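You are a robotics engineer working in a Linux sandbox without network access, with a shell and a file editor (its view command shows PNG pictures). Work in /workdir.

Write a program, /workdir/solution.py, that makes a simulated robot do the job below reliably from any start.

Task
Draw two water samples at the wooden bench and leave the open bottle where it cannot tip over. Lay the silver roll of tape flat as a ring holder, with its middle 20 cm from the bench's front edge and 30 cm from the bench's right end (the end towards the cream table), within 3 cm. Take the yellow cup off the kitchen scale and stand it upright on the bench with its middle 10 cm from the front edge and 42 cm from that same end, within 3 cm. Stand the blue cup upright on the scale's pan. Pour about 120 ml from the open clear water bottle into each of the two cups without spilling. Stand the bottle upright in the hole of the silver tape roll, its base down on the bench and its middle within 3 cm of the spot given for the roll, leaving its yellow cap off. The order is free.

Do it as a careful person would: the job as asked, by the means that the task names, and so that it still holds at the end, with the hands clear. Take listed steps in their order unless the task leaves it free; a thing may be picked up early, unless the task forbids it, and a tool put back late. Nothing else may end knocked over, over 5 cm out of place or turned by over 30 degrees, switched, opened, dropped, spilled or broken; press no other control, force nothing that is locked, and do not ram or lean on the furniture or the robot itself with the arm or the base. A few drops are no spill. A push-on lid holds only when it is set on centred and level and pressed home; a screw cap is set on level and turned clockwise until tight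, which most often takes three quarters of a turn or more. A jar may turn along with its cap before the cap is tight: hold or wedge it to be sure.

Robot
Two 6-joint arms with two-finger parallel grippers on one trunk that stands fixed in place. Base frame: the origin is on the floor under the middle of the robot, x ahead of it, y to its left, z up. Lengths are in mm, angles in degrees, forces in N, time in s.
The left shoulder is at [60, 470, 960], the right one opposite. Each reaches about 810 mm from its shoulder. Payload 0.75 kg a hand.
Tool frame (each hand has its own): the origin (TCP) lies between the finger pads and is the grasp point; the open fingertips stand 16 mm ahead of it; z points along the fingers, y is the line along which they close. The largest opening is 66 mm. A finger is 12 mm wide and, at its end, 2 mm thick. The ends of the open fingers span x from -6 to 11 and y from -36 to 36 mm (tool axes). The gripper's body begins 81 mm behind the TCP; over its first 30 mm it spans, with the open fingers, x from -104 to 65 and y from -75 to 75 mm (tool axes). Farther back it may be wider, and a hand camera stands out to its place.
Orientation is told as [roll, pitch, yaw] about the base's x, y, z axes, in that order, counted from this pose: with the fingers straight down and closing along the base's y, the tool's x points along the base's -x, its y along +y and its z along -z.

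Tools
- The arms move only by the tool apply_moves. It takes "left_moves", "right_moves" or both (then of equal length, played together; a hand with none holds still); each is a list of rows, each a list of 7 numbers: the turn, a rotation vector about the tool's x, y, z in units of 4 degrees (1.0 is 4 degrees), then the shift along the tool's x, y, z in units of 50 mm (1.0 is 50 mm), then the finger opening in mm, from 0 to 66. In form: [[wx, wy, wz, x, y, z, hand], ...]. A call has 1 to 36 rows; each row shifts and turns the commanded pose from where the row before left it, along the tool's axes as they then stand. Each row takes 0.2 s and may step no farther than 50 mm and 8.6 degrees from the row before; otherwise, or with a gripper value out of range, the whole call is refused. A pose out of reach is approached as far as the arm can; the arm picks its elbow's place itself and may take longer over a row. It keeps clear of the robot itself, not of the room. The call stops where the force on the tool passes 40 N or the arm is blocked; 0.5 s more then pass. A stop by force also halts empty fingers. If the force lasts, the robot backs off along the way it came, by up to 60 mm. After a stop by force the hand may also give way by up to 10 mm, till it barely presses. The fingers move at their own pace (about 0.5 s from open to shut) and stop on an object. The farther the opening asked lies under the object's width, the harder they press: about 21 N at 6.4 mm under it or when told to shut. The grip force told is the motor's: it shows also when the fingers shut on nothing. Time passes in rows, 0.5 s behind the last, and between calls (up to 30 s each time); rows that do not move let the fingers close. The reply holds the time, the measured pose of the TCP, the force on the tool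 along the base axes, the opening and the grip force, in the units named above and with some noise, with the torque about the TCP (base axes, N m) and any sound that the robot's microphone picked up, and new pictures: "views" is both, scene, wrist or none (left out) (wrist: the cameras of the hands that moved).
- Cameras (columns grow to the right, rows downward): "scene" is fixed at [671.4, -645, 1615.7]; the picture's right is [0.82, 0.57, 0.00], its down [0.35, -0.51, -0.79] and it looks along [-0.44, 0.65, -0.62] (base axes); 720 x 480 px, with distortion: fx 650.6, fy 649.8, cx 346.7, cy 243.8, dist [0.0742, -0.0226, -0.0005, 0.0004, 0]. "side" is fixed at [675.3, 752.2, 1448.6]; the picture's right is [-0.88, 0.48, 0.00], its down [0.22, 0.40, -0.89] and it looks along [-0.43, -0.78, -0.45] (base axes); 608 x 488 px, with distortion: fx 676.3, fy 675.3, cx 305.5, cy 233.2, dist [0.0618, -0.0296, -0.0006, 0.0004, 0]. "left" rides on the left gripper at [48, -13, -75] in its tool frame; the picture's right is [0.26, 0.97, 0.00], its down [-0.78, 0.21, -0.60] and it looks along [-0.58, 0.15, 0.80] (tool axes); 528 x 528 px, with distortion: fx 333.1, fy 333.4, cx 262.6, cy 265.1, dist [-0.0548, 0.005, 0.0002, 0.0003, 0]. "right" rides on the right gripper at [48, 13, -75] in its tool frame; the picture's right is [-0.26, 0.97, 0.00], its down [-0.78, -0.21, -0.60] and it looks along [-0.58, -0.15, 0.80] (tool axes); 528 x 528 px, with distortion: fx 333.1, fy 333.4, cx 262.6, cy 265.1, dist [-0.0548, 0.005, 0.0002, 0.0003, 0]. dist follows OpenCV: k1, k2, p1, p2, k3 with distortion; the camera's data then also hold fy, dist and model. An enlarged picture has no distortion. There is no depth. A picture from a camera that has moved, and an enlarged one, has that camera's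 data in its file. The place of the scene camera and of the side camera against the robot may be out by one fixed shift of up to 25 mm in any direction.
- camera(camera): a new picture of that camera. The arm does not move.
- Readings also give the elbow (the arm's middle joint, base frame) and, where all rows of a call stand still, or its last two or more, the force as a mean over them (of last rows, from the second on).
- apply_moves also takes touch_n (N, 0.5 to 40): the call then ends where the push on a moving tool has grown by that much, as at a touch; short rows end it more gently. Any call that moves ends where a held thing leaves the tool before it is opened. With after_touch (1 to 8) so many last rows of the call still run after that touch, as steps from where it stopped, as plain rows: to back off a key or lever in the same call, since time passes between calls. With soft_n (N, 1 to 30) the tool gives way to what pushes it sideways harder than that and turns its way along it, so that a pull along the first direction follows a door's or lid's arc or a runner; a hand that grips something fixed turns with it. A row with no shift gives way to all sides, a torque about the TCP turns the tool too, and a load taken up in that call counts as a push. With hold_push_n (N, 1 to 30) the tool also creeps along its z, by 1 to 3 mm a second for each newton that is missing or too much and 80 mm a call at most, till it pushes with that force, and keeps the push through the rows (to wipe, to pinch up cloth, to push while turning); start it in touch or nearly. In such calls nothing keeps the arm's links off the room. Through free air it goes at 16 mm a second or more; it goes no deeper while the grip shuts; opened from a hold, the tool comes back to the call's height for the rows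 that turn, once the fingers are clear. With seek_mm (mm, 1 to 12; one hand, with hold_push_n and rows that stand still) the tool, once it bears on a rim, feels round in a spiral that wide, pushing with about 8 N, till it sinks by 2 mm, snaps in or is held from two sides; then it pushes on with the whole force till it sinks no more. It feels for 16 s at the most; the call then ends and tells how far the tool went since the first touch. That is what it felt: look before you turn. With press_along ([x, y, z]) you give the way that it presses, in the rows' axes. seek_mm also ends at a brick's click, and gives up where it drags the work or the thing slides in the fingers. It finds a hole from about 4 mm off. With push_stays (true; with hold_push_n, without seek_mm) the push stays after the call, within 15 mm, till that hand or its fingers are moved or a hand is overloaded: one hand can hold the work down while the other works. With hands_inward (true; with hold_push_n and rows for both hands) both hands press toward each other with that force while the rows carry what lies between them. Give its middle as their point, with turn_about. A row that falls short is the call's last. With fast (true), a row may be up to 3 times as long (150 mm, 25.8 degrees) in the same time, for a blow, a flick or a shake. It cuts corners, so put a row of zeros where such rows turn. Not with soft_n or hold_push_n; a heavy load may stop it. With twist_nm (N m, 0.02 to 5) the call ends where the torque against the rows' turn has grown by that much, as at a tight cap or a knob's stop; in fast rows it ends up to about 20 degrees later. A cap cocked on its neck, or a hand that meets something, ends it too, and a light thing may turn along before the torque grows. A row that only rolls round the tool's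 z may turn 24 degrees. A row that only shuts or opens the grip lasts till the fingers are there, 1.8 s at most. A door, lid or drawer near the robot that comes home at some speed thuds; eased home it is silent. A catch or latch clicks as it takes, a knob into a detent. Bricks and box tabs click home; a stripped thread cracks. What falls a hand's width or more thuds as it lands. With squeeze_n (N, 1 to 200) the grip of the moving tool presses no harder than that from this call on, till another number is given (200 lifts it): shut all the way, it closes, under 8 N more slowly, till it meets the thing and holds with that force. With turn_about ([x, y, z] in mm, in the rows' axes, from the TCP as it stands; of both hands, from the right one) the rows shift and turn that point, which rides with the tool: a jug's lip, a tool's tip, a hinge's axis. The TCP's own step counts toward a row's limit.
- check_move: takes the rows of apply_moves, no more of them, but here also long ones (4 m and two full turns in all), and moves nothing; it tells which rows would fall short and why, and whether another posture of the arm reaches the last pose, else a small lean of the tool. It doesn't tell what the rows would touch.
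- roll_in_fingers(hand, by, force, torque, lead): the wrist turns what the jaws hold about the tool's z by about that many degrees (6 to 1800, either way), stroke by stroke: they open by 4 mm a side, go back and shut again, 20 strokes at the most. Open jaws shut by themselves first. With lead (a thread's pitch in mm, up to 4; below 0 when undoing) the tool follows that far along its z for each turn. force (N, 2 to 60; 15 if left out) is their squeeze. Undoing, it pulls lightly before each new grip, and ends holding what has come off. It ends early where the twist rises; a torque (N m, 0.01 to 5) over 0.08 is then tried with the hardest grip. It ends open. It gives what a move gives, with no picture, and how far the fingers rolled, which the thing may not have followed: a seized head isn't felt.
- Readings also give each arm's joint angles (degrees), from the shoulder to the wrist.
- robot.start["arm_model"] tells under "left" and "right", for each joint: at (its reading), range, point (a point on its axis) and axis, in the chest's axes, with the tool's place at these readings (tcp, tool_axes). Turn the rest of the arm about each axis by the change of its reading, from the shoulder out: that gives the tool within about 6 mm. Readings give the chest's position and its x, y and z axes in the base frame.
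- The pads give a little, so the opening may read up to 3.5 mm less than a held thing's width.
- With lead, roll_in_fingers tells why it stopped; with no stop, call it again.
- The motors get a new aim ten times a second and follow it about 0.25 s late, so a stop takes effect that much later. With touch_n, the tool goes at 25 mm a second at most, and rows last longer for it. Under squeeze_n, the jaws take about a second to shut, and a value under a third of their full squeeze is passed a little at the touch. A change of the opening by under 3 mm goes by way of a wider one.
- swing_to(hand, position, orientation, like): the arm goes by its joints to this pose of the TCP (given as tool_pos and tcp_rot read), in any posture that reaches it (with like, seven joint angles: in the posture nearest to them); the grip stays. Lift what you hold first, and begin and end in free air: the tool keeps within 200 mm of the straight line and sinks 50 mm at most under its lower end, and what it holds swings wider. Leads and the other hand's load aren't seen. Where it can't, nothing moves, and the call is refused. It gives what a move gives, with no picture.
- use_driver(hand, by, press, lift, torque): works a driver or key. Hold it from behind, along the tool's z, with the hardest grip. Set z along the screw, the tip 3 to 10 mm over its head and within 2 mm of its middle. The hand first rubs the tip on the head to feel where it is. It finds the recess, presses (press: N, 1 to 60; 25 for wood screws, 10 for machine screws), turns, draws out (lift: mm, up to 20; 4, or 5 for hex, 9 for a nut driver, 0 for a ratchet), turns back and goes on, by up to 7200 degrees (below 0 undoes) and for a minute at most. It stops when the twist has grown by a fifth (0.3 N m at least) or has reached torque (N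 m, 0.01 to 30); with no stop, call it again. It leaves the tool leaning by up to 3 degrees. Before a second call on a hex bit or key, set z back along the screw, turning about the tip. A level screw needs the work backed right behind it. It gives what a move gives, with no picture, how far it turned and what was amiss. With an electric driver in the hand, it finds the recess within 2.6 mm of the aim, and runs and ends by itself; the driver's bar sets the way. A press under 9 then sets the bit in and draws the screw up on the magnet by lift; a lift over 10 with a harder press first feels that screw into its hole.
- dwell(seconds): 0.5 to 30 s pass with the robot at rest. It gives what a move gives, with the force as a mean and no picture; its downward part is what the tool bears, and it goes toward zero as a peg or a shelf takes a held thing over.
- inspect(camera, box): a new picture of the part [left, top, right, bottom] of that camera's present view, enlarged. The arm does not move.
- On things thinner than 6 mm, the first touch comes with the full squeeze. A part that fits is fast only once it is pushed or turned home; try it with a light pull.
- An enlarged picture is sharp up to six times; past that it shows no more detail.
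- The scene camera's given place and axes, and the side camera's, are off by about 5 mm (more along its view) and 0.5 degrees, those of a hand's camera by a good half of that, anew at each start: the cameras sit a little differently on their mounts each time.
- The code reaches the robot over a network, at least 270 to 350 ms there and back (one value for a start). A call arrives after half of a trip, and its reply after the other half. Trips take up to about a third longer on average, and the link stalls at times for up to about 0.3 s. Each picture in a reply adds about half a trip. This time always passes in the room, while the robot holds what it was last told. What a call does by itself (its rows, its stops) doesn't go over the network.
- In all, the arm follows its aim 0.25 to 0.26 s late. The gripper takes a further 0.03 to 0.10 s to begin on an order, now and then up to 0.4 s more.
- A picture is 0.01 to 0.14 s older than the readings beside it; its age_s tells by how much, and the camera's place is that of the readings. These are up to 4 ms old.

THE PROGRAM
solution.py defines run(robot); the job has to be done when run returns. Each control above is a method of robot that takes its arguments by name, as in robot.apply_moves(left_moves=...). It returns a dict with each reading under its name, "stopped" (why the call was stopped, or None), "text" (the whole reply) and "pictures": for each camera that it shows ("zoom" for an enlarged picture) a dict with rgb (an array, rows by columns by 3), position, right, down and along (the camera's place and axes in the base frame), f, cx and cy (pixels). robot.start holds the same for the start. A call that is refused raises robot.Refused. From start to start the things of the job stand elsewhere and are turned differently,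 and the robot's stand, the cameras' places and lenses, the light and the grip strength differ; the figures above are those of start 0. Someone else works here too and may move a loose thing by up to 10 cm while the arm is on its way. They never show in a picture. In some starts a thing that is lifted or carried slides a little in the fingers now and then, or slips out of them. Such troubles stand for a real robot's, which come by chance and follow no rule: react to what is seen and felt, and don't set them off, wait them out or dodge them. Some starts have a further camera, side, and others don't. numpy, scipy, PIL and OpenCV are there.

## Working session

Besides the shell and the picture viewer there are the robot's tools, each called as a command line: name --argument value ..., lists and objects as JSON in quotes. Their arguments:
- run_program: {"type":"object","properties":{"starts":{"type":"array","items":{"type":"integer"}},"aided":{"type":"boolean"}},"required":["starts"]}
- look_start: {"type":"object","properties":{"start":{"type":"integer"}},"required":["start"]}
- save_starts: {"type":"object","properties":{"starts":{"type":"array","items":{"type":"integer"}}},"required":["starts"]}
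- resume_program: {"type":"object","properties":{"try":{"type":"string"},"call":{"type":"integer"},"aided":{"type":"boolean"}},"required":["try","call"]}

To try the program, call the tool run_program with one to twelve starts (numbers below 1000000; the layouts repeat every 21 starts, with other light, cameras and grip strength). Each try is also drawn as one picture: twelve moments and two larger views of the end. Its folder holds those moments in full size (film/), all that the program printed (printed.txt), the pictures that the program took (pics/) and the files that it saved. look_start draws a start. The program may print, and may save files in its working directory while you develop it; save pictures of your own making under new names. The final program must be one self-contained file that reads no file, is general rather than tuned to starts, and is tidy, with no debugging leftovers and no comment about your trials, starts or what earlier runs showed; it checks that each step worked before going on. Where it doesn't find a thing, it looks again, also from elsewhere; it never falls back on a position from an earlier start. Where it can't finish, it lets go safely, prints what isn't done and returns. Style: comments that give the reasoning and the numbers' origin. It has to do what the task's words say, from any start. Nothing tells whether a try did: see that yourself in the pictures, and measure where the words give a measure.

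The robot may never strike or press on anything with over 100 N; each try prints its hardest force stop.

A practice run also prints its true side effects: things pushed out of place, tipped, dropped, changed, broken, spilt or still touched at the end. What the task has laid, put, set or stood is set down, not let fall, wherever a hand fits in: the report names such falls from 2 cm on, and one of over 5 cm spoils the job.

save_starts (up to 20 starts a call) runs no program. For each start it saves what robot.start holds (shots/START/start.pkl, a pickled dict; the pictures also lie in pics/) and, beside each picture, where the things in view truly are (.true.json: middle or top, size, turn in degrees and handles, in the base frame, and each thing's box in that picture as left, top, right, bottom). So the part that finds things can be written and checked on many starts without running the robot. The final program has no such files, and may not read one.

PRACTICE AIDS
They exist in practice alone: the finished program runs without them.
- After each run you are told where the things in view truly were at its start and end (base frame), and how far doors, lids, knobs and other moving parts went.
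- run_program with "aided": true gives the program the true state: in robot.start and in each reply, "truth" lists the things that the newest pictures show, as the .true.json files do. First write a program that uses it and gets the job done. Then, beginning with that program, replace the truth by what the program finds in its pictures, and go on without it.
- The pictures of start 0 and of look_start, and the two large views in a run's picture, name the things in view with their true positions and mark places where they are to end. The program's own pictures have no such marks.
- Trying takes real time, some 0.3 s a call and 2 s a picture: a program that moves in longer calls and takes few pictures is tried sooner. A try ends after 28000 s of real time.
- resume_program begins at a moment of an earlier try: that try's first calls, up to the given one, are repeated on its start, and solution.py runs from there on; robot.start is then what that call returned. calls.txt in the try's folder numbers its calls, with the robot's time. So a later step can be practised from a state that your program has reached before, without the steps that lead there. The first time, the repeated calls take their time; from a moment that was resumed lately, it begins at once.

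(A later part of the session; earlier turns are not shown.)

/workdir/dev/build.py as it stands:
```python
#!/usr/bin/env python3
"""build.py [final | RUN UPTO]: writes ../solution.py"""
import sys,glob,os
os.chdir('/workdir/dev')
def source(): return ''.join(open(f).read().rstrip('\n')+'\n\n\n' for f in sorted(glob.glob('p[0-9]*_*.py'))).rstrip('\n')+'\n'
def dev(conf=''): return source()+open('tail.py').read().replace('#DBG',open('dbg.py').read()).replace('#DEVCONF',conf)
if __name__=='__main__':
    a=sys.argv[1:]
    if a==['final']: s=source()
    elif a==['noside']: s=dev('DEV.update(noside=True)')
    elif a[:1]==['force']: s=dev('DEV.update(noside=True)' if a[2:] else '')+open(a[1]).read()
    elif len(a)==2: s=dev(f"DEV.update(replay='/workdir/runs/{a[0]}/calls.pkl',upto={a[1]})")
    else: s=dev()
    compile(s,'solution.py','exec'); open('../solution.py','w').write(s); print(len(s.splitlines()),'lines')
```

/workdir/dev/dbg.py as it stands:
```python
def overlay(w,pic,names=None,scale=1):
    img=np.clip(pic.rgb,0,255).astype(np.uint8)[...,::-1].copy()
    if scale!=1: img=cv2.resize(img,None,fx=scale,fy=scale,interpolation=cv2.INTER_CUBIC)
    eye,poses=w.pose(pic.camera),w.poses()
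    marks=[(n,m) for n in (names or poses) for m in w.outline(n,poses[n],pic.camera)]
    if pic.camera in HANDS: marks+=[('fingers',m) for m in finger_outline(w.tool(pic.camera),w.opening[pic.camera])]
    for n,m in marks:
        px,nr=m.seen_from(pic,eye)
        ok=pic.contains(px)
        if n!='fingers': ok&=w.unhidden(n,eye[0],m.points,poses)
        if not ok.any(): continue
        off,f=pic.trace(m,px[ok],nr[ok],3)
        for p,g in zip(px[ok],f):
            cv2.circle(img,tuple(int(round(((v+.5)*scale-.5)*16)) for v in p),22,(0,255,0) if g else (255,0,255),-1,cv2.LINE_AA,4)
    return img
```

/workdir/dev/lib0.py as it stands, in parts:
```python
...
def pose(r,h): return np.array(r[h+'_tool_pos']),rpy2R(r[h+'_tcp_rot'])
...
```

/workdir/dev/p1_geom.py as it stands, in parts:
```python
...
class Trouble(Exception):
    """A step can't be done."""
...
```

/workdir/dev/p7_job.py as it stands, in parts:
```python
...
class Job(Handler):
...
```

run_program --starts '[451,452,453,454,455]' --aided true

```text
start 451: the program ran to its end; ended at 533 s after 334 calls; force stops 0; side effects: none; picture: runs/028_start451/film.png
truly, at the start (base frame, mm): duct tape middle [370.0, -160.0, 924.0], turned -90.0 degrees; side bench top top [623.0, 300.0, 900.0], turned -90.0 degrees; plastic cup middle [498.0, 120.0, 968.0], turned -90.0 degrees; plastic cup middle [340.0, 90.0, 950.0], turned -90.0 degrees; kitchen scale pan top [518.0, 120.0, 918.0], turned -90.0 degrees; full water bottle middle [501.0, -44.0, 1006.0], turned -81.0 degrees; force gauge power button middle [363.0, 441.0, 942.0], slid to -0.0 (shut 0.0, open 2.0); force gauge zero button middle [367.0, 391.0, 942.0], slid to -0.0 (shut 0.0, open 2.0); force gauge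 anvil middle [456.0, 423.0, 961.0], slid to -0.0 (shut 0.0, open 12.0); force gauge middle [420.0, 420.0, 924.0], turned -86.0 degrees; rechargeable cell middle [421.0, 245.0, 905.0], turned -86.0 degrees; lid middle [350.0, 200.0, 906.0], turned -90.0 degrees; rechargeable cell middle [466.0, 245.0, 905.0], turned -97.0 degrees; bolt middle [590.0, 360.0, 909.0], turned -80.0 degrees; microfibre cloth middle [441.0, 749.0, 903.0]; nut middle [590.0, 295.0, 904.0], turned -30.0 degrees
truly, at the end (base frame, mm): duct tape middle [498.0, -150.0, 924.0], turned -99.0 degrees; side bench top top [623.0, 300.0, 900.0], turned -90.0 degrees; plastic cup middle [400.0, -28.0, 950.0], turned -89.0 degrees; plastic cup middle [519.0, 119.0, 968.0], turned -65.0 degrees; kitchen scale pan top [518.0, 120.0, 918.0], turned -90.0 degrees; full water bottle middle [498.0, -148.0, 1006.0], turned -89.0 degrees; force gauge power button middle [363.0, 441.0, 942.0], slid to -0.0 (shut 0.0, open 2.0); force gauge zero button middle [367.0, 391.0, 942.0], slid to -0.0 (shut 0.0, open 2.0); force gauge anvil middle [456.0, 423.0, 961.0], slid to -0.0 (shut 0.0, open 12.0); force gauge middle [420.0, 420.0, 924.0], turned -86.0 degrees; rechargeable cell middle [421.0, 245.0, 905.0], turned -86.0 degrees; lid middle [350.0, 200.0, 906.0], turned -90.0 degrees; rechargeable cell middle [466.0, 245.0, 905.0], turned -97.0 degrees; bolt middle [590.0, 360.0, 909.0], turned -80.0 degrees; microfibre cloth middle [441.0, 749.0, 903.0]; nut middle [590.0, 295.0, 904.0], turned -30.0 degrees
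truly, parts that move: force gauge power button slides from 0 (shut) to 2 (open) mm: -0 at the start, -0 to -0 on the way, -0 at the end; force gauge zero button slides from 0 (shut) to 2 (open) mm: -0 at the start, -0 to -0 on the way, -0 at the end; force gauge anvil slides from 0 (shut) to 12 (open) mm: -0 at the start, -0 to -0 on the way, -0 at the end; kitchen scale tare button slides from 0 (shut) to 2 (open) mm: -0 at the start, -0 to -0 on the way, -0 at the end; right side bench drawer slides from 0 (shut) to 415 (open) mm: 0 at the start, 0 to 0 on the way, 0 at the end; spray bottle trigger turns from 0 (shut) to 20 (open) degrees: -0 at the start, -0 to -0 on the way, -0 at the end; cell charger front contact spring slides from 0 (shut) to 5 (open) mm: -0 at the start, -0 to -0 on the way, -0 at the end; cell charger back contact spring slides from 0 (shut) to 5 (open) mm: -0 at the start, -0 to -0 on the way, -0 at the end
The yellow cup holds 116 ml.
Going back a step: the right arm fell short.
Going back a step: the right arm fell short.
Going back a step: the right arm fell short.
Going back a step: the left arm fell short.
The blue cup holds 117 ml.
The job is done.

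start 452: the program ran to its end; ended at 454 s after 279 calls; force stops 0; side effects: none; picture: runs/028_start452/film.png
truly, at the start (base frame, mm): duct tape middle [399.0, -196.0, 924.0], turned -10.0 degrees; side bench top top [623.0, 250.0, 900.0], turned -90.0 degrees; plastic cup middle [498.0, 70.0, 968.0], turned -90.0 degrees; plastic cup middle [328.0, 47.0, 950.0], turned -92.0 degrees; kitchen scale pan top [518.0, 70.0, 918.0], turned -90.0 degrees; full water bottle middle [544.0, -72.0, 1006.0], turned 81.0 degrees; force gauge power button middle [363.0, 391.0, 942.0], slid to -0.0 (shut 0.0, open 2.0); force gauge zero button middle [367.0, 341.0, 942.0], slid to -0.0 (shut 0.0, open 2.0); force gauge anvil middle [456.0, 373.0, 961.0], slid to -0.0 (shut 0.0, open 12.0); force gauge middle [420.0, 370.0, 924.0], turned -86.0 degrees; microfibre cloth middle [441.0, 699.0, 903.0]; rechargeable cell middle [421.0, 195.0, 905.0], turned -86.0 degrees; lid middle [350.0, 150.0, 906.0], turned -90.0 degrees; rechargeable cell middle [466.0, 195.0, 905.0], turned -97.0 degrees; bolt middle [590.0, 310.0, 909.0], turned -80.0 degrees; nut middle [590.0, 245.0, 904.0], turned -30.0 degrees
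truly, at the end (base frame, mm): duct tape middle [498.0, -199.0, 924.0], turned -14.0 degrees; side bench top top [623.0, 250.0, 900.0], turned -90.0 degrees; plastic cup middle [400.0, -81.0, 950.0], turned -102.0 degrees; plastic cup middle [518.0, 68.0, 968.0], turned -60.0 degrees; kitchen scale pan top [518.0, 70.0, 918.0], turned -90.0 degrees; full water bottle middle [497.0, -199.0, 1006.0], turned 75.0 degrees; force gauge power button middle [363.0, 391.0, 942.0], slid to -0.0 (shut 0.0, open 2.0); force gauge zero button middle [367.0, 341.0, 942.0], slid to -0.0 (shut 0.0, open 2.0); force gauge anvil middle [456.0, 373.0, 961.0], slid to -0.0 (shut 0.0, open 12.0); force gauge middle [420.0, 370.0, 924.0], turned -86.0 degrees; microfibre cloth middle [441.0, 699.0, 903.0]; rechargeable cell middle [421.0, 195.0, 905.0], turned -86.0 degrees; rechargeable cell middle [466.0, 195.0, 905.0], turned -97.0 degrees; bolt middle [590.0, 310.0, 909.0], turned -80.0 degrees; lid middle [350.0, 150.0, 906.0], turned -90.0 degrees; sponge middle [670.0, 409.0, 916.0]
truly, parts that move: force gauge power button slides from 0 (shut) to 2 (open) mm: -0 at the start, -0 to -0 on the way, -0 at the end; force gauge zero button slides from 0 (shut) to 2 (open) mm: -0 at the start, -0 to -0 on the way, -0 at the end; force gauge anvil slides from 0 (shut) to 12 (open) mm: -0 at the start, -0 to -0 on the way, -0 at the end; kitchen scale tare button slides from 0 (shut) to 2 (open) mm: -0 at the start, -0 to -0 on the way, -0 at the end; spray bottle trigger turns from 0 (shut) to 20 (open) degrees: -0 at the start, -0 to -0 on the way, -0 at the end; cell charger front contact spring slides from 0 (shut) to 5 (open) mm: -0 at the start, -0 to -0 on the way, -0 at the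 end; cell charger back contact spring slides from 0 (shut) to 5 (open) mm: -0 at the start, -0 to -0 on the way, -0 at the end
The yellow cup holds 116 ml.
Going back a step: the left arm fell short.
Going back a step: the left arm fell short.
The blue cup holds 116 ml.
The job is done.

start 453: the program ran to its end; ended at 539 s after 327 calls; force stops 0; side effects: none; picture: runs/028_start453/film.png
truly, at the start (base frame, mm): duct tape middle [379.0, -174.0, 924.0], turned -107.0 degrees; side bench top top [573.0, 300.0, 900.0], turned -90.0 degrees; plastic cup middle [448.0, 120.0, 968.0], turned -90.0 degrees; plastic cup middle [290.0, 90.0, 950.0], turned -90.0 degrees; kitchen scale pan top [468.0, 120.0, 918.0], turned -90.0 degrees; full water bottle middle [514.0, -19.0, 1006.0], turned 160.0 degrees; force gauge power button middle [313.0, 441.0, 942.0], slid to -0.0 (shut 0.0, open 2.0); force gauge anvil middle [406.0, 423.0, 961.0], slid to -0.0 (shut 0.0, open 12.0); force gauge zero button middle [317.0, 391.0, 942.0], slid to -0.0 (shut 0.0, open 2.0); force gauge middle [370.0, 420.0, 924.0], turned -86.0 degrees; rechargeable cell middle [371.0, 245.0, 905.0], turned -86.0 degrees; rechargeable cell middle [416.0, 245.0, 905.0], turned -97.0 degrees; bolt middle [540.0, 360.0, 909.0], turned -80.0 degrees; lid middle [300.0, 200.0, 906.0], turned -90.0 degrees; microfibre cloth middle [391.0, 749.0, 903.0]; nut middle [540.0, 295.0, 904.0], turned -30.0 degrees
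truly, at the end (base frame, mm): duct tape middle [451.0, -150.0, 924.0], turned -97.0 degrees; side bench top top [573.0, 300.0, 900.0], turned -90.0 degrees; plastic cup middle [351.0, -30.0, 950.0], turned -106.0 degrees; plastic cup middle [468.0, 119.0, 968.0], turned -68.0 degrees; kitchen scale pan top [468.0, 120.0, 918.0], turned -90.0 degrees; full water bottle middle [451.0, -150.0, 1006.0], turned 154.0 degrees; force gauge anvil middle [406.0, 423.0, 961.0], slid to -0.0 (shut 0.0, open 12.0); force gauge middle [370.0, 420.0, 924.0], turned -86.0 degrees; rechargeable cell middle [371.0, 245.0, 905.0], turned -86.0 degrees; rechargeable cell middle [416.0, 245.0, 905.0], turned -97.0 degrees; bolt middle [540.0, 360.0, 909.0], turned -80.0 degrees; lid middle [300.0, 200.0, 906.0], turned -90.0 degrees; nut middle [540.0, 295.0, 904.0], turned -30.0 degrees; bolt middle [585.0, 340.0, 909.0], turned 20.0 degrees; sponge middle [620.0, 459.0, 916.0]; nut middle [585.0, 275.0, 904.0], turned 70.0 degrees
truly, parts that move: force gauge power button slides from 0 (shut) to 2 (open) mm: -0 at the start, -0 to -0 on the way, -0 at the end; force gauge anvil slides from 0 (shut) to 12 (open) mm: -0 at the start, -0 to -0 on the way, -0 at the end; force gauge zero button slides from 0 (shut) to 2 (open) mm: -0 at the start, -0 to -0 on the way, -0 at the end; kitchen scale tare button slides from 0 (shut) to 2 (open) mm: -0 at the start, -0 to -0 on the way, -0 at the end; right side bench drawer slides from 0 (shut) to 415 (open) mm: 0 at the start, 0 to 0 on the way, 0 at the end; spray bottle trigger turns from 0 (shut) to 20 (open) degrees: -0 at the start, -0 to -0 on the way, -0 at the end; cell charger front contact spring slides from 0 (shut) to 5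 (open) mm: -0 at the start, -0 to -0 on the way, -0 at the end; cell charger back contact spring slides from 0 (shut) to 5 (open) mm: -0 at the start, -0 to -0 on the way, -0 at the end
Going back a step: the roll is not where it was.
Going back a step: the right arm fell short.
Going back a step: stopped in row 14 (right hand): the held thing left the tool; the commanded pose is now the measured one.
Going back a step: the roll has slipped.
Going back a step: the right arm fell short.
Going back a step: the right arm fell short.
The yellow cup holds 116 ml.
Going back a step: the right arm fell short.
The blue cup holds 117 ml.
The job is done.

start 454: the program ran to its end; ended at 473 s after 292 calls; force stops 0; side effects: none; picture: runs/028_start454/film.png
truly, at the start (base frame, mm): duct tape middle [330.0, -192.0, 924.0], turned -151.0 degrees; side bench top top [573.0, 250.0, 900.0], turned -90.0 degrees; plastic cup middle [448.0, 70.0, 968.0], turned -90.0 degrees; plastic cup middle [287.0, 30.0, 950.0], turned 4.0 degrees; kitchen scale pan top [468.0, 70.0, 918.0], turned -90.0 degrees; full water bottle middle [501.0, -71.0, 1006.0], turned -82.0 degrees; force gauge power button middle [313.0, 391.0, 942.0], slid to -0.0 (shut 0.0, open 2.0); force gauge anvil middle [406.0, 373.0, 961.0], slid to -0.0 (shut 0.0, open 12.0); force gauge zero button middle [317.0, 341.0, 942.0], slid to -0.0 (shut 0.0, open 2.0); force gauge middle [370.0, 370.0, 924.0], turned -86.0 degrees; microfibre cloth middle [391.0, 699.0, 903.0]; bolt middle [540.0, 310.0, 909.0], turned -80.0 degrees; rechargeable cell middle [371.0, 195.0, 905.0], turned -86.0 degrees; rechargeable cell middle [416.0, 195.0, 905.0], turned -97.0 degrees; sponge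 middle [620.0, 409.0, 916.0]; lid middle [300.0, 150.0, 906.0], turned -90.0 degrees
truly, at the end (base frame, mm): duct tape middle [448.0, -199.0, 924.0], turned -161.0 degrees; side bench top top [573.0, 250.0, 900.0], turned -90.0 degrees; plastic cup middle [346.0, -78.0, 950.0], turned -94.0 degrees; plastic cup middle [467.0, 69.0, 968.0], turned 32.0 degrees; kitchen scale pan top [468.0, 70.0, 918.0], turned -90.0 degrees; full water bottle middle [448.0, -199.0, 1006.0], turned -82.0 degrees; force gauge power button middle [313.0, 391.0, 942.0], slid to -0.0 (shut 0.0, open 2.0); force gauge anvil middle [406.0, 373.0, 961.0], slid to -0.0 (shut 0.0, open 12.0); force gauge zero button middle [317.0, 341.0, 942.0], slid to -0.0 (shut 0.0, open 2.0); force gauge middle [370.0, 370.0, 924.0], turned -86.0 degrees; microfibre cloth middle [391.0, 699.0, 903.0]; bolt middle [540.0, 310.0, 909.0], turned -80.0 degrees; rechargeable cell middle [371.0, 195.0, 905.0], turned -86.0 degrees; rechargeable cell middle [416.0, 195.0, 905.0], turned -97.0 degrees; sponge middle [620.0, 409.0, 916.0]; lid middle [300.0, 150.0, 906.0], turned -90.0 degrees
truly, parts that move: force gauge power button slides from 0 (shut) to 2 (open) mm: -0 at the start, -0 to -0 on the way, -0 at the end; force gauge anvil slides from 0 (shut) to 12 (open) mm: -0 at the start, -0 to -0 on the way, -0 at the end; force gauge zero button slides from 0 (shut) to 2 (open) mm: -0 at the start, -0 to -0 on the way, -0 at the end; kitchen scale tare button slides from 0 (shut) to 2 (open) mm: -0 at the start, -0 to -0 on the way, -0 at the end; right side bench drawer slides from 0 (shut) to 415 (open) mm: 0 at the start, 0 to 0 on the way, 0 at the end; spray bottle trigger turns from 0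 (shut) to 20 (open) degrees: -0 at the start, -0 to -0 on the way, -0 at the end; cell charger front contact spring slides from 0 (shut) to 5 (open) mm: -0 at the start, -0 to -0 on the way, -0 at the end; cell charger back contact spring slides from 0 (shut) to 5 (open) mm: -0 at the start, -0 to -0 on the way, -0 at the end
Going back a step: the right arm fell short.
The yellow cup holds 117 ml.
Going back a step: the left arm fell short.
Going back a step: the left arm fell short.
The blue cup holds 123 ml.
The job is done.

start 455: the program ran to its end; ended at 501 s after 304 calls; force stops 0; side effects: none; picture: runs/028_start455/film.png
truly, at the start (base frame, mm): duct tape middle [325.0, -228.0, 924.0], turned 102.0 degrees; plastic cup middle [448.0, 70.0, 968.0], turned -90.0 degrees; plastic cup middle [279.0, 32.0, 950.0], turned -104.0 degrees; kitchen scale pan top [468.0, 70.0, 918.0], turned -90.0 degrees; full water bottle middle [435.0, -81.0, 1006.0], turned -101.0 degrees; force gauge power button middle [313.0, 391.0, 942.0], slid to -0.0 (shut 0.0, open 2.0); force gauge anvil middle [406.0, 373.0, 961.0], slid to -0.0 (shut 0.0, open 12.0); force gauge zero button middle [317.0, 341.0, 942.0], slid to -0.0 (shut 0.0, open 2.0); force gauge middle [370.0, 370.0, 924.0], turned -86.0 degrees; microfibre cloth middle [391.0, 699.0, 903.0]; bolt middle [540.0, 310.0, 909.0], turned -80.0 degrees; rechargeable cell middle [371.0, 195.0, 905.0], turned -86.0 degrees; rechargeable cell middle [416.0, 195.0, 905.0], turned -97.0 degrees; lid middle [300.0, 150.0, 906.0], turned -90.0 degrees; sponge middle [620.0, 409.0, 916.0]; bolt middle [585.0, 290.0, 909.0], turned 20.0 degrees
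truly, at the end (base frame, mm): duct tape middle [450.0, -198.0, 924.0], turned 98.0 degrees; plastic cup middle [354.0, -89.0, 950.0], turned -75.0 degrees; plastic cup middle [469.0, 70.0, 968.0], turned -73.0 degrees; kitchen scale pan top [468.0, 70.0, 918.0], turned -90.0 degrees; full water bottle middle [449.0, -198.0, 1006.0], turned -113.0 degrees; force gauge power button middle [313.0, 391.0, 942.0], slid to -0.0 (shut 0.0, open 2.0); force gauge anvil middle [406.0, 373.0, 961.0], slid to -0.0 (shut 0.0, open 12.0); force gauge zero button middle [317.0, 341.0, 942.0], slid to -0.0 (shut 0.0, open 2.0); force gauge middle [370.0, 370.0, 924.0], turned -86.0 degrees; bolt middle [540.0, 310.0, 909.0], turned -80.0 degrees; rechargeable cell middle [371.0, 195.0, 905.0], turned -86.0 degrees; rechargeable cell middle [416.0, 195.0, 905.0], turned -97.0 degrees; sponge middle [620.0, 409.0, 916.0]; lid middle [300.0, 150.0, 906.0], turned -90.0 degrees
truly, parts that move: force gauge power button slides from 0 (shut) to 2 (open) mm: -0 at the start, -0 to -0 on the way, -0 at the end; force gauge anvil slides from 0 (shut) to 12 (open) mm: -0 at the start, -0 to -0 on the way, -0 at the end; force gauge zero button slides from 0 (shut) to 2 (open) mm: -0 at the start, -0 to -0 on the way, -0 at the end; kitchen scale tare button slides from 0 (shut) to 2 (open) mm: -0 at the start, -0 to -0 on the way, -0 at the end; right side bench drawer slides from 0 (shut) to 415 (open) mm: 0 at the start, 0 to 0 on the way, 0 at the end; cell charger back contact spring slides from 0 (shut) to 5 (open) mm: -0 at the start, -0 to -0 on the way, -0 at the end; cell charger front contact spring slides from 0 (shut) to 5 (open) mm: -0 at the start, -0 to -0 on the way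, -0 at the end; spray bottle trigger turns from 0 (shut) to 20 (open) degrees: -0 at the start, -0 to -0 on the way, -0 at the end
Going back a step: the right arm fell short.
Going back a step: the roll has slipped.
The yellow cup holds 120 ml.
Going back a step: the left arm fell short.
Going back a step: the right arm fell short.
Going back a step: the right arm fell short.
The job is done.
```

```bash
cd /workdir/runs; for s in 451 452 453 454 455; do echo == $s; grep -E "INJECT|REFUSED|REALIGNED|BAD|slipped" 028_start$s/log.txt | cut -c1-170; grep -E "weigh|roll -?[0-9]" 028_start$s/log.txt | awk '{printf "%s%s ", ($3=="roll"?"r":""), ($3=="roll"?$4:$5)}'; echo; done; grep -A45 "pour blue" 028_start455/log.txt | tail -60 | cut -c1-170
```

```text
== 451
119   203s INJECT 1 of 4 ['attempt', 'work', '<lambda>', 'bring', 'holster', 'settle', 'move']
132   221s INJECT 3 of 4 ['work', '<lambda>', 'bring', 'holster', 'carry', 'settle', 'move']
152   246s INJECT 4 of 5 ['work', '<lambda>', 'bring', 'holster', 'lower', 'move']
202   319s INJECT 5 of 5 ['work', '<lambda>', 'bring', 'put', 'lower', 'move']
45 r-13.5 45 r-3.0 47 r-3.0 80 r-2.67 134 r-0.05 152 r-0.12 161 r21.97 161 45 r-20.04 45 r-3.0 45 r-3.0 87 r-2.2 136 r-0.08 154 r-0.04 163 r27.7 162 
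== 452
149   247s INJECT 2 of 4 ['work', '<lambda>', 'bring', 'put', 'carry', 'settle', 'move']
187   301s INJECT 3 of 6 ['work', '<lambda>', 'bring', 'put', 'carry', 'settle', 'move']
45 r-13.45 45 r-3.0 48 r-3.0 86 r-2.32 133 r-0.25 152 r-0.1 161 r21.77 161 45 r-20.13 45 r-3.0 57 r-3.0 105 r-1.34 140 r-0.23 159 r27.49 161 
== 453
 34    74s INJECT 3 of 7 ['work', '<lambda>', 'bring', 'put', 'carry', 'lift', 'move']
 46    87s MISHAP right the roll has slipped
 72   122s INJECT 1 of 6 ['work', '<lambda>', 'bring', 'put', 'lower', 'move']
 91   147s INJECT 6 of 13 ['pour', 'grasp', 'reach_round_bottle', 'approach', 'travel', 'move']
164   267s INJECT 1 of 4 ['work', '<lambda>', 'bring', 'holster', 'carry', 'settle', 'move']
45 r-14.1 45 r-3.0 60 r-3.0 102 r-1.6 137 r-0.35 158 r22.09 161 45 r-19.34 45 r-3.0 45 r-3.0 85 r-2.32 137 r-0.0 156 r-0.0 162 r27.61 162 
== 454
 68   131s INJECT 2 of 5 ['run', 'run', 'attempt', 'work', '<lambda>', 'pour', 'grasp', 'grip']
212   341s INJECT 1 of 8 ['work', '<lambda>', 'bring', 'put', 'release', 'move']
214   343s INJECT 10 of 10 ['attempt', 'work', '<lambda>', 'pour', 'watch', 'travel', 'move']
45 r-13.33 45 r-3.0 58 r-3.0 93 r-2.11 137 r-0.15 155 r-0.0 164 r21.43 162 45 r-19.12 45 r-3.0 46 r-3.0 92 r-1.91 133 r-0.38 155 r-0.0 166 r27.61 168 
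== 455
 10    25s INJECT 15 of 36 ['<module>', 'run', 'run', 'attempt', 'work', 'survey', 'swing', 'sweep']
 30    63s MISHAP right the roll has slipped
187   311s INJECT 2 of 7 ['work', '<lambda>', 'bring', 'put', 'carry', 'lift', 'move']
250   396s INJECT 1 of 20 ['<module>', 'run', 'run', 'attempt', 'work', '<lambda>', 'pour', 'roll']
264   429s INJECT 9 of 12 ['<module>', 'run', 'run', 'attempt', 'work', 'holster', 'move']
45 r-13.76 45 r-3.0 55 r-3.0 97 r-1.8 140 r-0.05 157 r-0.0 166 r21.82 165 45 r-20.2 45 r-3.0 56 r-3.0 100 r-1.63 139 r-0.18 157 r-0.0 163 
207   339s >> pour blue
207   339s   plan_pour -> 29.20
208   344s   move left [ 383.  111. 1103.]y-50d85 err[ 1.4  1.2 -1.2] 0.5deg q[ 49  26  44  -3 104   1] F30
211   344s   check left [left] ta16/24,ye17/17,bl38/38,sc50/53,be6/6  
211   344s   fit [left,scene,side] seen tape,yellow,bottle,scale,bench  bottle@[121.6   0.3   3.2] foot[ 445.5 -198.1  900.5] lean0.6
211   344s   search blue 0.42 [466.3  73.1 918. ]
211   344s   fit [left,scene,side] seen blue blue=[466.3  73.4 918. ] 
212   344s   fit [left] seen scale scale=[448.2  73.3 900. ] 
212   344s   weigh -> 45
213   351s   move right [ 447. -197. 1085.]y35d3 err[ 1.3  0.9 -0.4] 0.2deg q[ 37  -5 130  -2 -32  -2] F15
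216   351s   seat bottle 41 41 42 30 26 40 41 41 41 of 42 
216   351s   check right [right]   
216   351s   fit [right,scene,side] seen tape,yellow,blue,bottle,bench  bottle@[119.1  -0.1   9.5] foot[ 447.  -196.   963.6] lean0.3
216   351s   check right [scene,side] bo96/104  
216   351s   route -> [[ 444. -197. 1083.]y35d3,[ 482. -107. 1083.]y32d3,[ 520.  -17. 1083.]y29d4,[ 520.  -17. 1053.]y29d4]
217   359s   move right [ 520.  -17. 1053.]y29d4 err[-2.7 -2.1  0.3] 0.7deg q[ 52  28  89  43 -31 -41] F6
221   359s   seat bottle 42 42 42 27 13 42 42 42 42 of 43 
221   359s   check left [left] ye17/17,bl36/36,sc49/52,be1/1  
221   359s   check right [right]   
221   359s   fit [left,right,scene,side] seen tape,yellow,blue,bottle,scale,bench  bottle@[119.   -0.3   9.8] foot[521.  -18.6 934.4] lean0.3
221   359s   check right [left,scene,side] bo63/82  
222   367s   move right [ 521.  -17. 1048.]y29d4 err[ 0.3 -1.   0. ] 0.6deg q[  52   28   89   42  -31 -101] F14
226   367s   seat bottle 41 41 41 27 13 41 41 41 41 of 42 
226   367s   check left [left] ye17/17,bl31/31,sc45/47,be1/1  
226   367s   check right [right]   
226   367s   fit [left,right,scene,side] seen yellow,blue,bottle,scale,bench  bottle@[118.7  -0.4  10.4] foot[ 576.4 -106.7  990.6] lean61.3
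226   367s   check right [left,scene,side] bo60/79  
227   375s   roll -20.2 q [  52.3   28.3   88.5   42.4  -30.8 -121.4] [ 522.9  -18.2 1048.3]
229   375s   fit [left,right] seen bottle,blue  bottle@[118.6  -0.4  10.7] foot[ 586.7 -115.9 1031. ] lean81.4
230   375s   fit [left] seen scale scale=[448.2  73.3 900. ] 
230   375s   weigh -> 45
231   379s   roll -3.0 q [  52.2   28.4   88.4   42.3  -30.7 -124.7] [ 523.7  -18.3 1048.8]
233   379s   fit [left,right] seen bottle,blue  bottle@[118.7  -0.4  10.6] foot[ 587.7 -116.  1037.6] lean84.8
234   379s   fit [left] seen scale scale=[448.3  73.3 900. ] 
234   379s   weigh -> 56
235   384s   roll -3.0 q [  52.2   28.5   88.4   42.3  -30.9 -127.8] [ 524.3  -18.7 1049.1]
237   384s   fit [left,right] seen bottle,blue  bottle@[118.7  -0.4  10.6] foot[ 588.3 -116.9 1043.8] lean87.8
238   384s   fit [left] seen scale scale=[448.3  73.3 900. ] 
238   384s   weigh -> 100
239   388s   roll -1.63 q [  52.2   28.5   88.4   42.7  -30.9 -129.7] [ 524.6  -18.8 1047.9]
241   388s   fit [left,right] seen bottle,blue  bottle@[118.7  -0.3  10.5] foot[ 588.3 -117.1 1045.8] lean89.3
242   388s   fit [left] seen scale scale=[448.3  73.3 900. ] 
242   388s   weigh -> 139
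243   392s   roll -0.18 q [  52.3   28.5   88.3   42.7  -30.9 -129.8] [ 524.5  -18.6 1047.7]
245   392s   fit [left,right] seen bottle,blue  bottle@[118.7  -0.3  10.5] foot[ 588.4 -116.9 1045.8] lean89.3
246   392s   fit [left] seen scale scale=[448.3  73.3 900. ] 
```

```bash
cd /workdir/runs; grep -h "Going back" 0{16,18,20,23,24,25,26}*/printed.txt | cut -c1-110 | sort | uniq -c; cd ../dev; cat p2_vision.py | sed -n '1,140p'
```

```text
      1 Going back a step: stopped in row 1 (right hand): the force on the tool passed its limit at 42 N (the readings
      1 Going back a step: stopped in row 14 (right hand): the force on the tool passed its limit at 40 N (the reading
      2 Going back a step: stopped in row 18 (right hand): the force on the tool passed its limit at 40 N (the reading
      1 Going back a step: stopped in row 5 (right hand): the force on the tool passed its limit at 40 N (the readings
      1 Going back a step: stopped in row 5 (right hand): the force on the tool passed its limit at 43 N (the readings
      1 Going back a step: stopped in row 5 (right hand): the force on the tool passed its limit at 48 N (the readings
      1 Going back a step: stopped in row 6 (right hand): the force on the tool passed its limit at 40 N (the readings
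      1 Going back a step: stopped in row 7 (right hand): the force on the tool passed its limit at 42 N (the readings
      5 Going back a step: the blue cup is not where it was.
      2 Going back a step: the bottle has come down on something.
      1 Going back a step: the bottle has slipped.
      1 Going back a step: the right arm fell short.
      4 Going back a step: the roll has slipped.
      9 Going back a step: the roll is not where it was.
      1 Going back a step: the yellow cup has slipped.
      1 Going back a step: the yellow cup is not where it was.
# ---------------------------------------------------------------------------------------------
# Pictures and outlines
# ---------------------------------------------------------------------------------------------
# Every camera's colours are scaled so that the bench's wood comes out as this; the colour
# limits in likeness() lie between the wood's colour and each thing's after that scaling.
WOOD = np.array([205.0, 175.0, 135.0])

# Edges of one open finger in the tool's axes (the other is its mirror image), fitted to the
# hand cameras' pictures: across the tip, along the inner face and along the outer ridge.
FINGER_EDGES = np.array([[(5.4, 33.0, 16.8), (1.9, 32.9, 16.7)],
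                         [(-3.4, 33.5, 10.4), (-21.4, 38.4, -40.2)],
                         [(9.4, 37.0, 12.6), (16.3, 50.8, -21.2)]])


def likeness(colour, rgb):
    """How much pixels look like a named colour, from 0 to 1."""
    r, g, b = rgb[..., 0], rgb[..., 1], rgb[..., 2]

    def over(p, q):
        return (p - q) / (p + q + 12)   # the 12 keeps the grain of dark pixels from counting

    light = (r + g + b) / 3
    if colour == "blue":
        return ramp(over(b, r), 0.12, 0.30)
    if colour == "yellow":
        return ramp(over(np.minimum(r, g), b), 0.27, 0.47) * ramp(over(r, g), -0.02, 0.03)
    if colour == "ring":                # thin, so its yellow is blurred with what lies behind
        return ramp(over(np.minimum(r, g), b), 0.10, 0.55) * ramp(over(r, g), -0.02, 0.03)
    if colour == "green":
        return ramp(over(g, r), -0.02, 0.20) * ramp(over(g, b), 0.0, 0.08)
    if colour == "deep green":
        return ramp(over(g, r), 0.05, 0.13) * ramp(over(g, b), 0.0, 0.08)
    if colour == "display":
        return ramp(over(g, r), 0.0, 0.035) * ramp(over(g, b), 0.02, 0.05) * ramp(light, 70, 100)
    if colour == "silver":
        return ramp(over(r, b), 0.15, 0.09) * ramp(over(r, b), -0.2, -0.1) * ramp(light, 55, 85)
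    if colour == "wood":                # glare can bleach it, but what lies around it is dark
        return ramp(over(r, b), -0.10, 0.12) * ramp(light, 75, 115)
    return ramp(np.maximum(r, b), 125, 75) * ramp(abs(over(r, b)), 0.3, 0.2)    # black


class Picture:
    """A picture with its lens and colour balance; the camera's pose is the World's business."""

    def __init__(self, camera, data, balance):
        self.camera = camera
        self.focal = np.array([data["f"], data.get("fy", data["f"])])
        self.centre = np.array([data["cx"], data["cy"]])
        self.dist = np.array(data.get("dist", np.zeros(5)), float)
        self.size = np.array(data["rgb"].shape[1::-1])
        self.rgb = cv2.GaussianBlur(data["rgb"] * np.float32(balance), (0, 0), 0.7)
        self.maps = {}

    def project(self, eye, points):
        local = (points - eye[0]) @ eye[1]
        flat = np.clip(local[..., :2] / np.maximum(local[..., 2:], 1), -3, 3)
        x, y = flat[..., 0], flat[..., 1]
        k1, k2, p1, p2, k3 = self.dist
        r2 = np.minimum(x * x + y * y, 2)   # the lens model folds back far outside the picture
        bulge = 1 + r2 * (k1 + r2 * (k2 + r2 * k3))
        return self.centre + self.focal * np.stack(
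            [x * bulge + 2 * p1 * x * y + p2 * (r2 + 2 * x * x),
             y * bulge + p1 * (r2 + 2 * y * y) + 2 * p2 * x * y], -1)

    def contains(self, pixels, margin=4):
        return ((pixels > margin) & (pixels < self.size - 1 - margin)).all(-1)

    def sample(self, pixels, image=None):
        image = self.rgb if image is None else image
        grid = np.ascontiguousarray(pixels, np.float32).reshape(-1, pixels.shape[-2], 2)
        values = cv2.remap(image, grid, None, cv2.INTER_LINEAR, borderMode=cv2.BORDER_REPLICATE)
        return values.reshape(pixels.shape[:-1] + image.shape[2:])

    def agreement(self, mark, pixels, normals, reach):
        """How well a mark fits at these pixels when it may be up to reach pixels off (0 to 1)."""
        key = mark.colour, round(reach)
        if key not in self.maps:
            self.maps[key] = cv2.GaussianBlur(likeness(mark.colour, self.rgb), (0, 0), key[1] / 2)

        def value(steps):
            return self.sample(pixels + steps * reach * normals, self.maps[key])

        if mark.is_line:
            fit = np.clip(4 * (value(0) - np.maximum(value(1.7), value(-1.7))), -0.3, 1)
        else:
            fit = value(-1) - value(1)
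        return fit * self.contains(pixels)

    def trace(self, mark, pixels, normals, reach):
        """Seek a mark along its normals: how many of them out it lies, and where it was found."""
        steps = np.arange(-reach - 5, reach + 5.1, 0.5)
        rows = np.arange(len(pixels))[:, None]
        line = pixels[:, None] + normals[:, None] * steps[:, None]
        across = (normals[:, ::-1] * [1, -1])[:, None]
        profile = sum(self.sample(line + k * across) for k in (-1, 0, 1)) / 3
        peak = norm(np.roll(profile, -1, 1) - np.roll(profile, 1, 1))
        # Where glare washes the colour out, any edge will do, except for the black robot's.
        black = likeness("black", profile) * (not mark.close)
        response = (0.45 * ramp(peak, 0, 9) + peak / 1000) * (
            np.maximum(np.roll(black, 5, 1), np.roll(black, -5, 1)) < 0.7)
        if mark.is_line:
            peak = likeness(mark.colour, profile)
            response = 2.5 * (peak - np.maximum(np.roll(peak, 9, 1), np.roll(peak, -9, 1)))
        elif mark.colour:
            like = likeness(mark.colour, profile)
            step = sum(np.roll(like, k, 1) - np.roll(like, -k, 1) for k in (1, 3, 5)) / 3
            response = step if mark.close else np.maximum(response * (step > -0.1), step)
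        nearness = np.where(abs(steps) <= reach, 1 - 0.4 * (steps / reach) ** 2, 0)
        best = ((response + 0.01) * nearness).argmax(1)[:, None].clip(10, len(steps) - 11)
        found = response[rows, best][:, 0] > 0.4
        # The colour tells which edge it is; the steepest change tells exactly where it lies.
        window = np.arange(-4, 5)
        best += window[(peak[rows, best + window] * (1 - window ** 2 / 50)).argmax(1)][:, None]
        weight = peak[rows, best + window]
        weight = np.maximum(weight - 0.6 * weight.max(1, keepdims=True), 0) + 1e-9
        offsets = (weight * steps[best + window]).sum(1) / weight.sum(1)
        return offsets, found & self.contains(pixels + normals * offsets[:, None])


class Mark:
    """Points on a stretch of outline, each with a point further along and one on the inside.

    An edge has the colour on its inside only; a line is a thin stripe of the colour.
    slack is how far, in mm, the real outline may be from this simple shape. A close mark is so
    near the camera that its colour is sure and that the fingers can only be behind it.
    """

    def __init__(self, colour, points, onward, inside, is_line=False, slack=0.3, valid=True,
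                 close=False):
        self.colour, self.is_line, self.slack, self.close = colour, is_line, slack, close
        self.points, self.onward, self.inside = points, onward, inside
        self.valid = np.broadcast_to(valid, points.shape[:-1])

    def seen_from(self, picture, eye):
        """The points' pixels and their outward normals."""
        pixels = picture.project(eye, self.points)
        normals = unit(picture.project(eye, self.onward) - pixels)[..., ::-1] * [1, -1]
        outward = ((pixels - picture.project(eye, self.inside)) * normals).sum(-1)
        return pixels, normals * np.where(outward < 0, -1, 1)[..., None]
```

```bash
cd /workdir/dev; sed -n '/^def scale_outline/,$p' p2_vision.py
```

```text
def scale_outline(pose):
    def frame(colour, middle, half, corner, count, slack):
        (x, y), (a, b) = middle, half
        edges = [[(x + s * a, y + t * (b - corner), SCALE_H) for t in (-1, 1)] for s in (-1, 1)]
        edges += [[(x + t * (a - corner), y + s * b, SCALE_H) for t in (-1, 1)] for s in (-1, 1)]
        inward = [(3, 0, 0), (-3, 0, 0), (0, 3, 0), (0, -3, 0)]
        return straight_mark(colour, pose, edges, count, inward, slack)

    spokes = np.array([level(a) for a in range(0, 360, 30)])
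    rim = np.r_[TARE_MIDDLE, SCALE_H + 1.5] + TARE_R * spokes
    button = straight_mark("black", pose, np.stack([rim, rim + np.cross(UP, spokes)], 1), 1,
                           -3 * spokes, 0.8)
    return [frame("silver", (0, 0), SCALE_HALF, 22, 6, 3.0), button,
            frame("display", DISPLAY_MIDDLE, DISPLAY_HALF, 4, 6, 0.3)]


def bench_outline(pose, eye):
    """The front edge and the right end, from their corner on.

    From beside the bench its wooden side hides where the top ends, so an edge counts only
    for a camera that is above the top.
    """
    local = (eye - pose[0].reshape(-1, 3).min(0)) @ pose[1]
    edges = [([(0, 20, 0), (0, 760, 0)], (5, 0, 0)), ([(20, 0, 0), (420, 0, 0)], (0, 5, 0))]
    return [straight_mark("wood", pose, [edge], 30, [inward], 2.5)
            for (edge, inward), within in zip(edges, local) if within > 5]


def finger_outline(pose, opening):
    edges = FINGER_EDGES + [0, (opening - 66) / 2, 0]
    inward = np.array([(0, 0, -3), (3, 1, 0), (-3, 0, 0)])
    return [straight_mark("black", pose, edges * flip, 9, inward * flip, 0.1)
            for flip in ([1, 1, 1], [1, -1, 1])]


def behind(eye, points, pose, solid):
    """Which points a thing hides from an eye."""
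    start, ray = (eye - pose[0]) @ pose[1], (points - eye) @ pose[1] + 1e-9
    a, b = (ray[..., :2] ** 2).sum(-1), ray[..., :2] @ start[:2]
    hidden = np.zeros(points.shape[:-1], bool)
    for radius, bottom, top in solid:
        square = b * b - a * (start[:2] @ start[:2] - (radius + 1.5) ** 2)
        root = np.sqrt(np.maximum(square, 0))
        ends = (bottom - start[2]) / ray[..., 2], (top - start[2]) / ray[..., 2]
        enter = np.maximum(np.maximum((-b - root) / a, np.minimum(*ends)), 0)
        leave = np.minimum(np.minimum((-b + root) / a, np.maximum(*ends)), 1)
        hidden |= (square > 0) & (enter < leave)
    return hidden


def behind_balls(eye, points, middles, radii):
    """Which points an arm hides from an eye."""
    rays, offsets = points - eye, middles - eye
    share = np.clip(rays @ offsets.T / (rays ** 2).sum(1)[:, None], 0, 1)
    return (norm(share[..., None] * rays[:, None] - offsets) < radii).any(1)


# The display's digits 0 to 9, each in a cell 0.8 of its height wide, as averaged from pictures.
DIGITS = """
..###+.. ..+##... ..####+. ..####+. ....##+. .######. ..+###.. +######+ .+####+. ..###+..
.##++##. .####... .##++##. .##++##. ...+##+. .##++++. .+##+##. +++++##+ .##++##. .##++##.
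.#+..##. +#.##... +#+..+#+ +++..+#+ ..+#+#+. .##..... .##..++. .....##. +#+..+#+ +#+..##.
+#+..+#+ ...##... .....##+ .....##. ..#++#+. .#++++.. +#+.+... ....+#.. .##..##. +#+..+#+
+#+..+#+ ...##... ....+#+. ...###+. .+#.+#+. +######. +#####+. ...+#+.. .+####+. +##..##+
+#+..+#+ ...##... ...###.. ...+##+. +#+.+#+. .++..##+ +##..##+ ...##... .##++##. .######+
+#+..+#+ ...##... ..##+... .....+#+ ##+++##+ .....+#+ +#+..+#+ ..+#+... +#+..+#+ ..++++#+
.##..##. ...##... .##+.... +#+..+#+ #######+ +++..+#+ .##..+#+ ..+#+... +#+..+#+ .++..##.
.+#++#+. .++##++. +##+++++ .##++##+ ....+#+. .##++##. .+#++##. ..##.... +##++##+ .##++#+.
..+##+.. +######+ +######+ .+####+. ....+#+. .+###+.. ..+###+. ..##.... .+####+. ..###+..
"""


def read_display(picture, eye, scale):
    """The grams that the scale shows; None unless every digit is clear.

    The text is centred, so the number of digits fixes where each one stands: in units of their
    height they are 0.787 apart, and their middle is 0.152 up and 0.628 left of the display's.
    """
    def pattern(cells):
        return unit(cells - cells.mean(-1, keepdims=True))

    cells = DIGITS.split()
    digits = pattern(np.array([[".+#".index(c) for c in "".join(cells[d::10])] for d in range(10)]))
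    shifts = np.array(list(itertools.product(np.arange(-1.2, 1.3, 0.3), repeat=2)))
    grid = np.stack(np.meshgrid(0.475 - np.arange(20) / 20, 0.375 - np.arange(16) / 20,
                                indexing="ij"), -1)
    for count, height in ((3, 14.1), (2, 15.3), (1, 15.3)):
        middles = np.array([(0.152, 0.628 + 0.787 * ((count - 1) / 2 - i)) for i in range(count)])
        flat = (DISPLAY_MIDDLE + shifts[:, None, None, None]
                + height * (middles[:, None, None] + grid))
        points = scale[0] + SCALE_H * UP + flat @ scale[1][:, :2].T
        grey = picture.sample(picture.project(eye, points)).mean(-1)
        ink = -grey.reshape(-1, count, 10, 2, 8, 2).mean((3, 5)).reshape(-1, count, 80)
        match = pattern(ink) @ digits.T
        match = match[match.max(2).sum(1).argmax()]
        worst = match.max(1).min()  # the right digit gives 0.9, a wrong count of digits 0.2
        if worst > 0.55:
            return int("".join(map(str, match.argmax(1)))) if worst > 0.78 else None
    return None
```

```bash
cd /workdir/dev; cat > force_c.py <<'EOF'

def _mode(j):
    b = j.world.pose('bench')[0]; return 0 if b[0] > 275 else 1 if b[1] > -475 else 2
_weigh, _route = Job.weigh, Job.route
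def weigh(j):
    g = _weigh(j)
    if _mode(j) == 0 and g > 70: raise Trouble('forced while pouring')
    return g
def route(j, arm, end):
    if _mode(j) == 1 and 'yellow' in j.world.holder: raise Trouble('forced with the cup')
    if _mode(j) == 2 and 'bottle' in j.world.holder: raise Trouble('forced with the bottle')
    return _route(j, arm, end)
Job.weigh, Job.route = weigh, route
EOF
python3 build.py force force_c.py
```

```text
2213 lines
```

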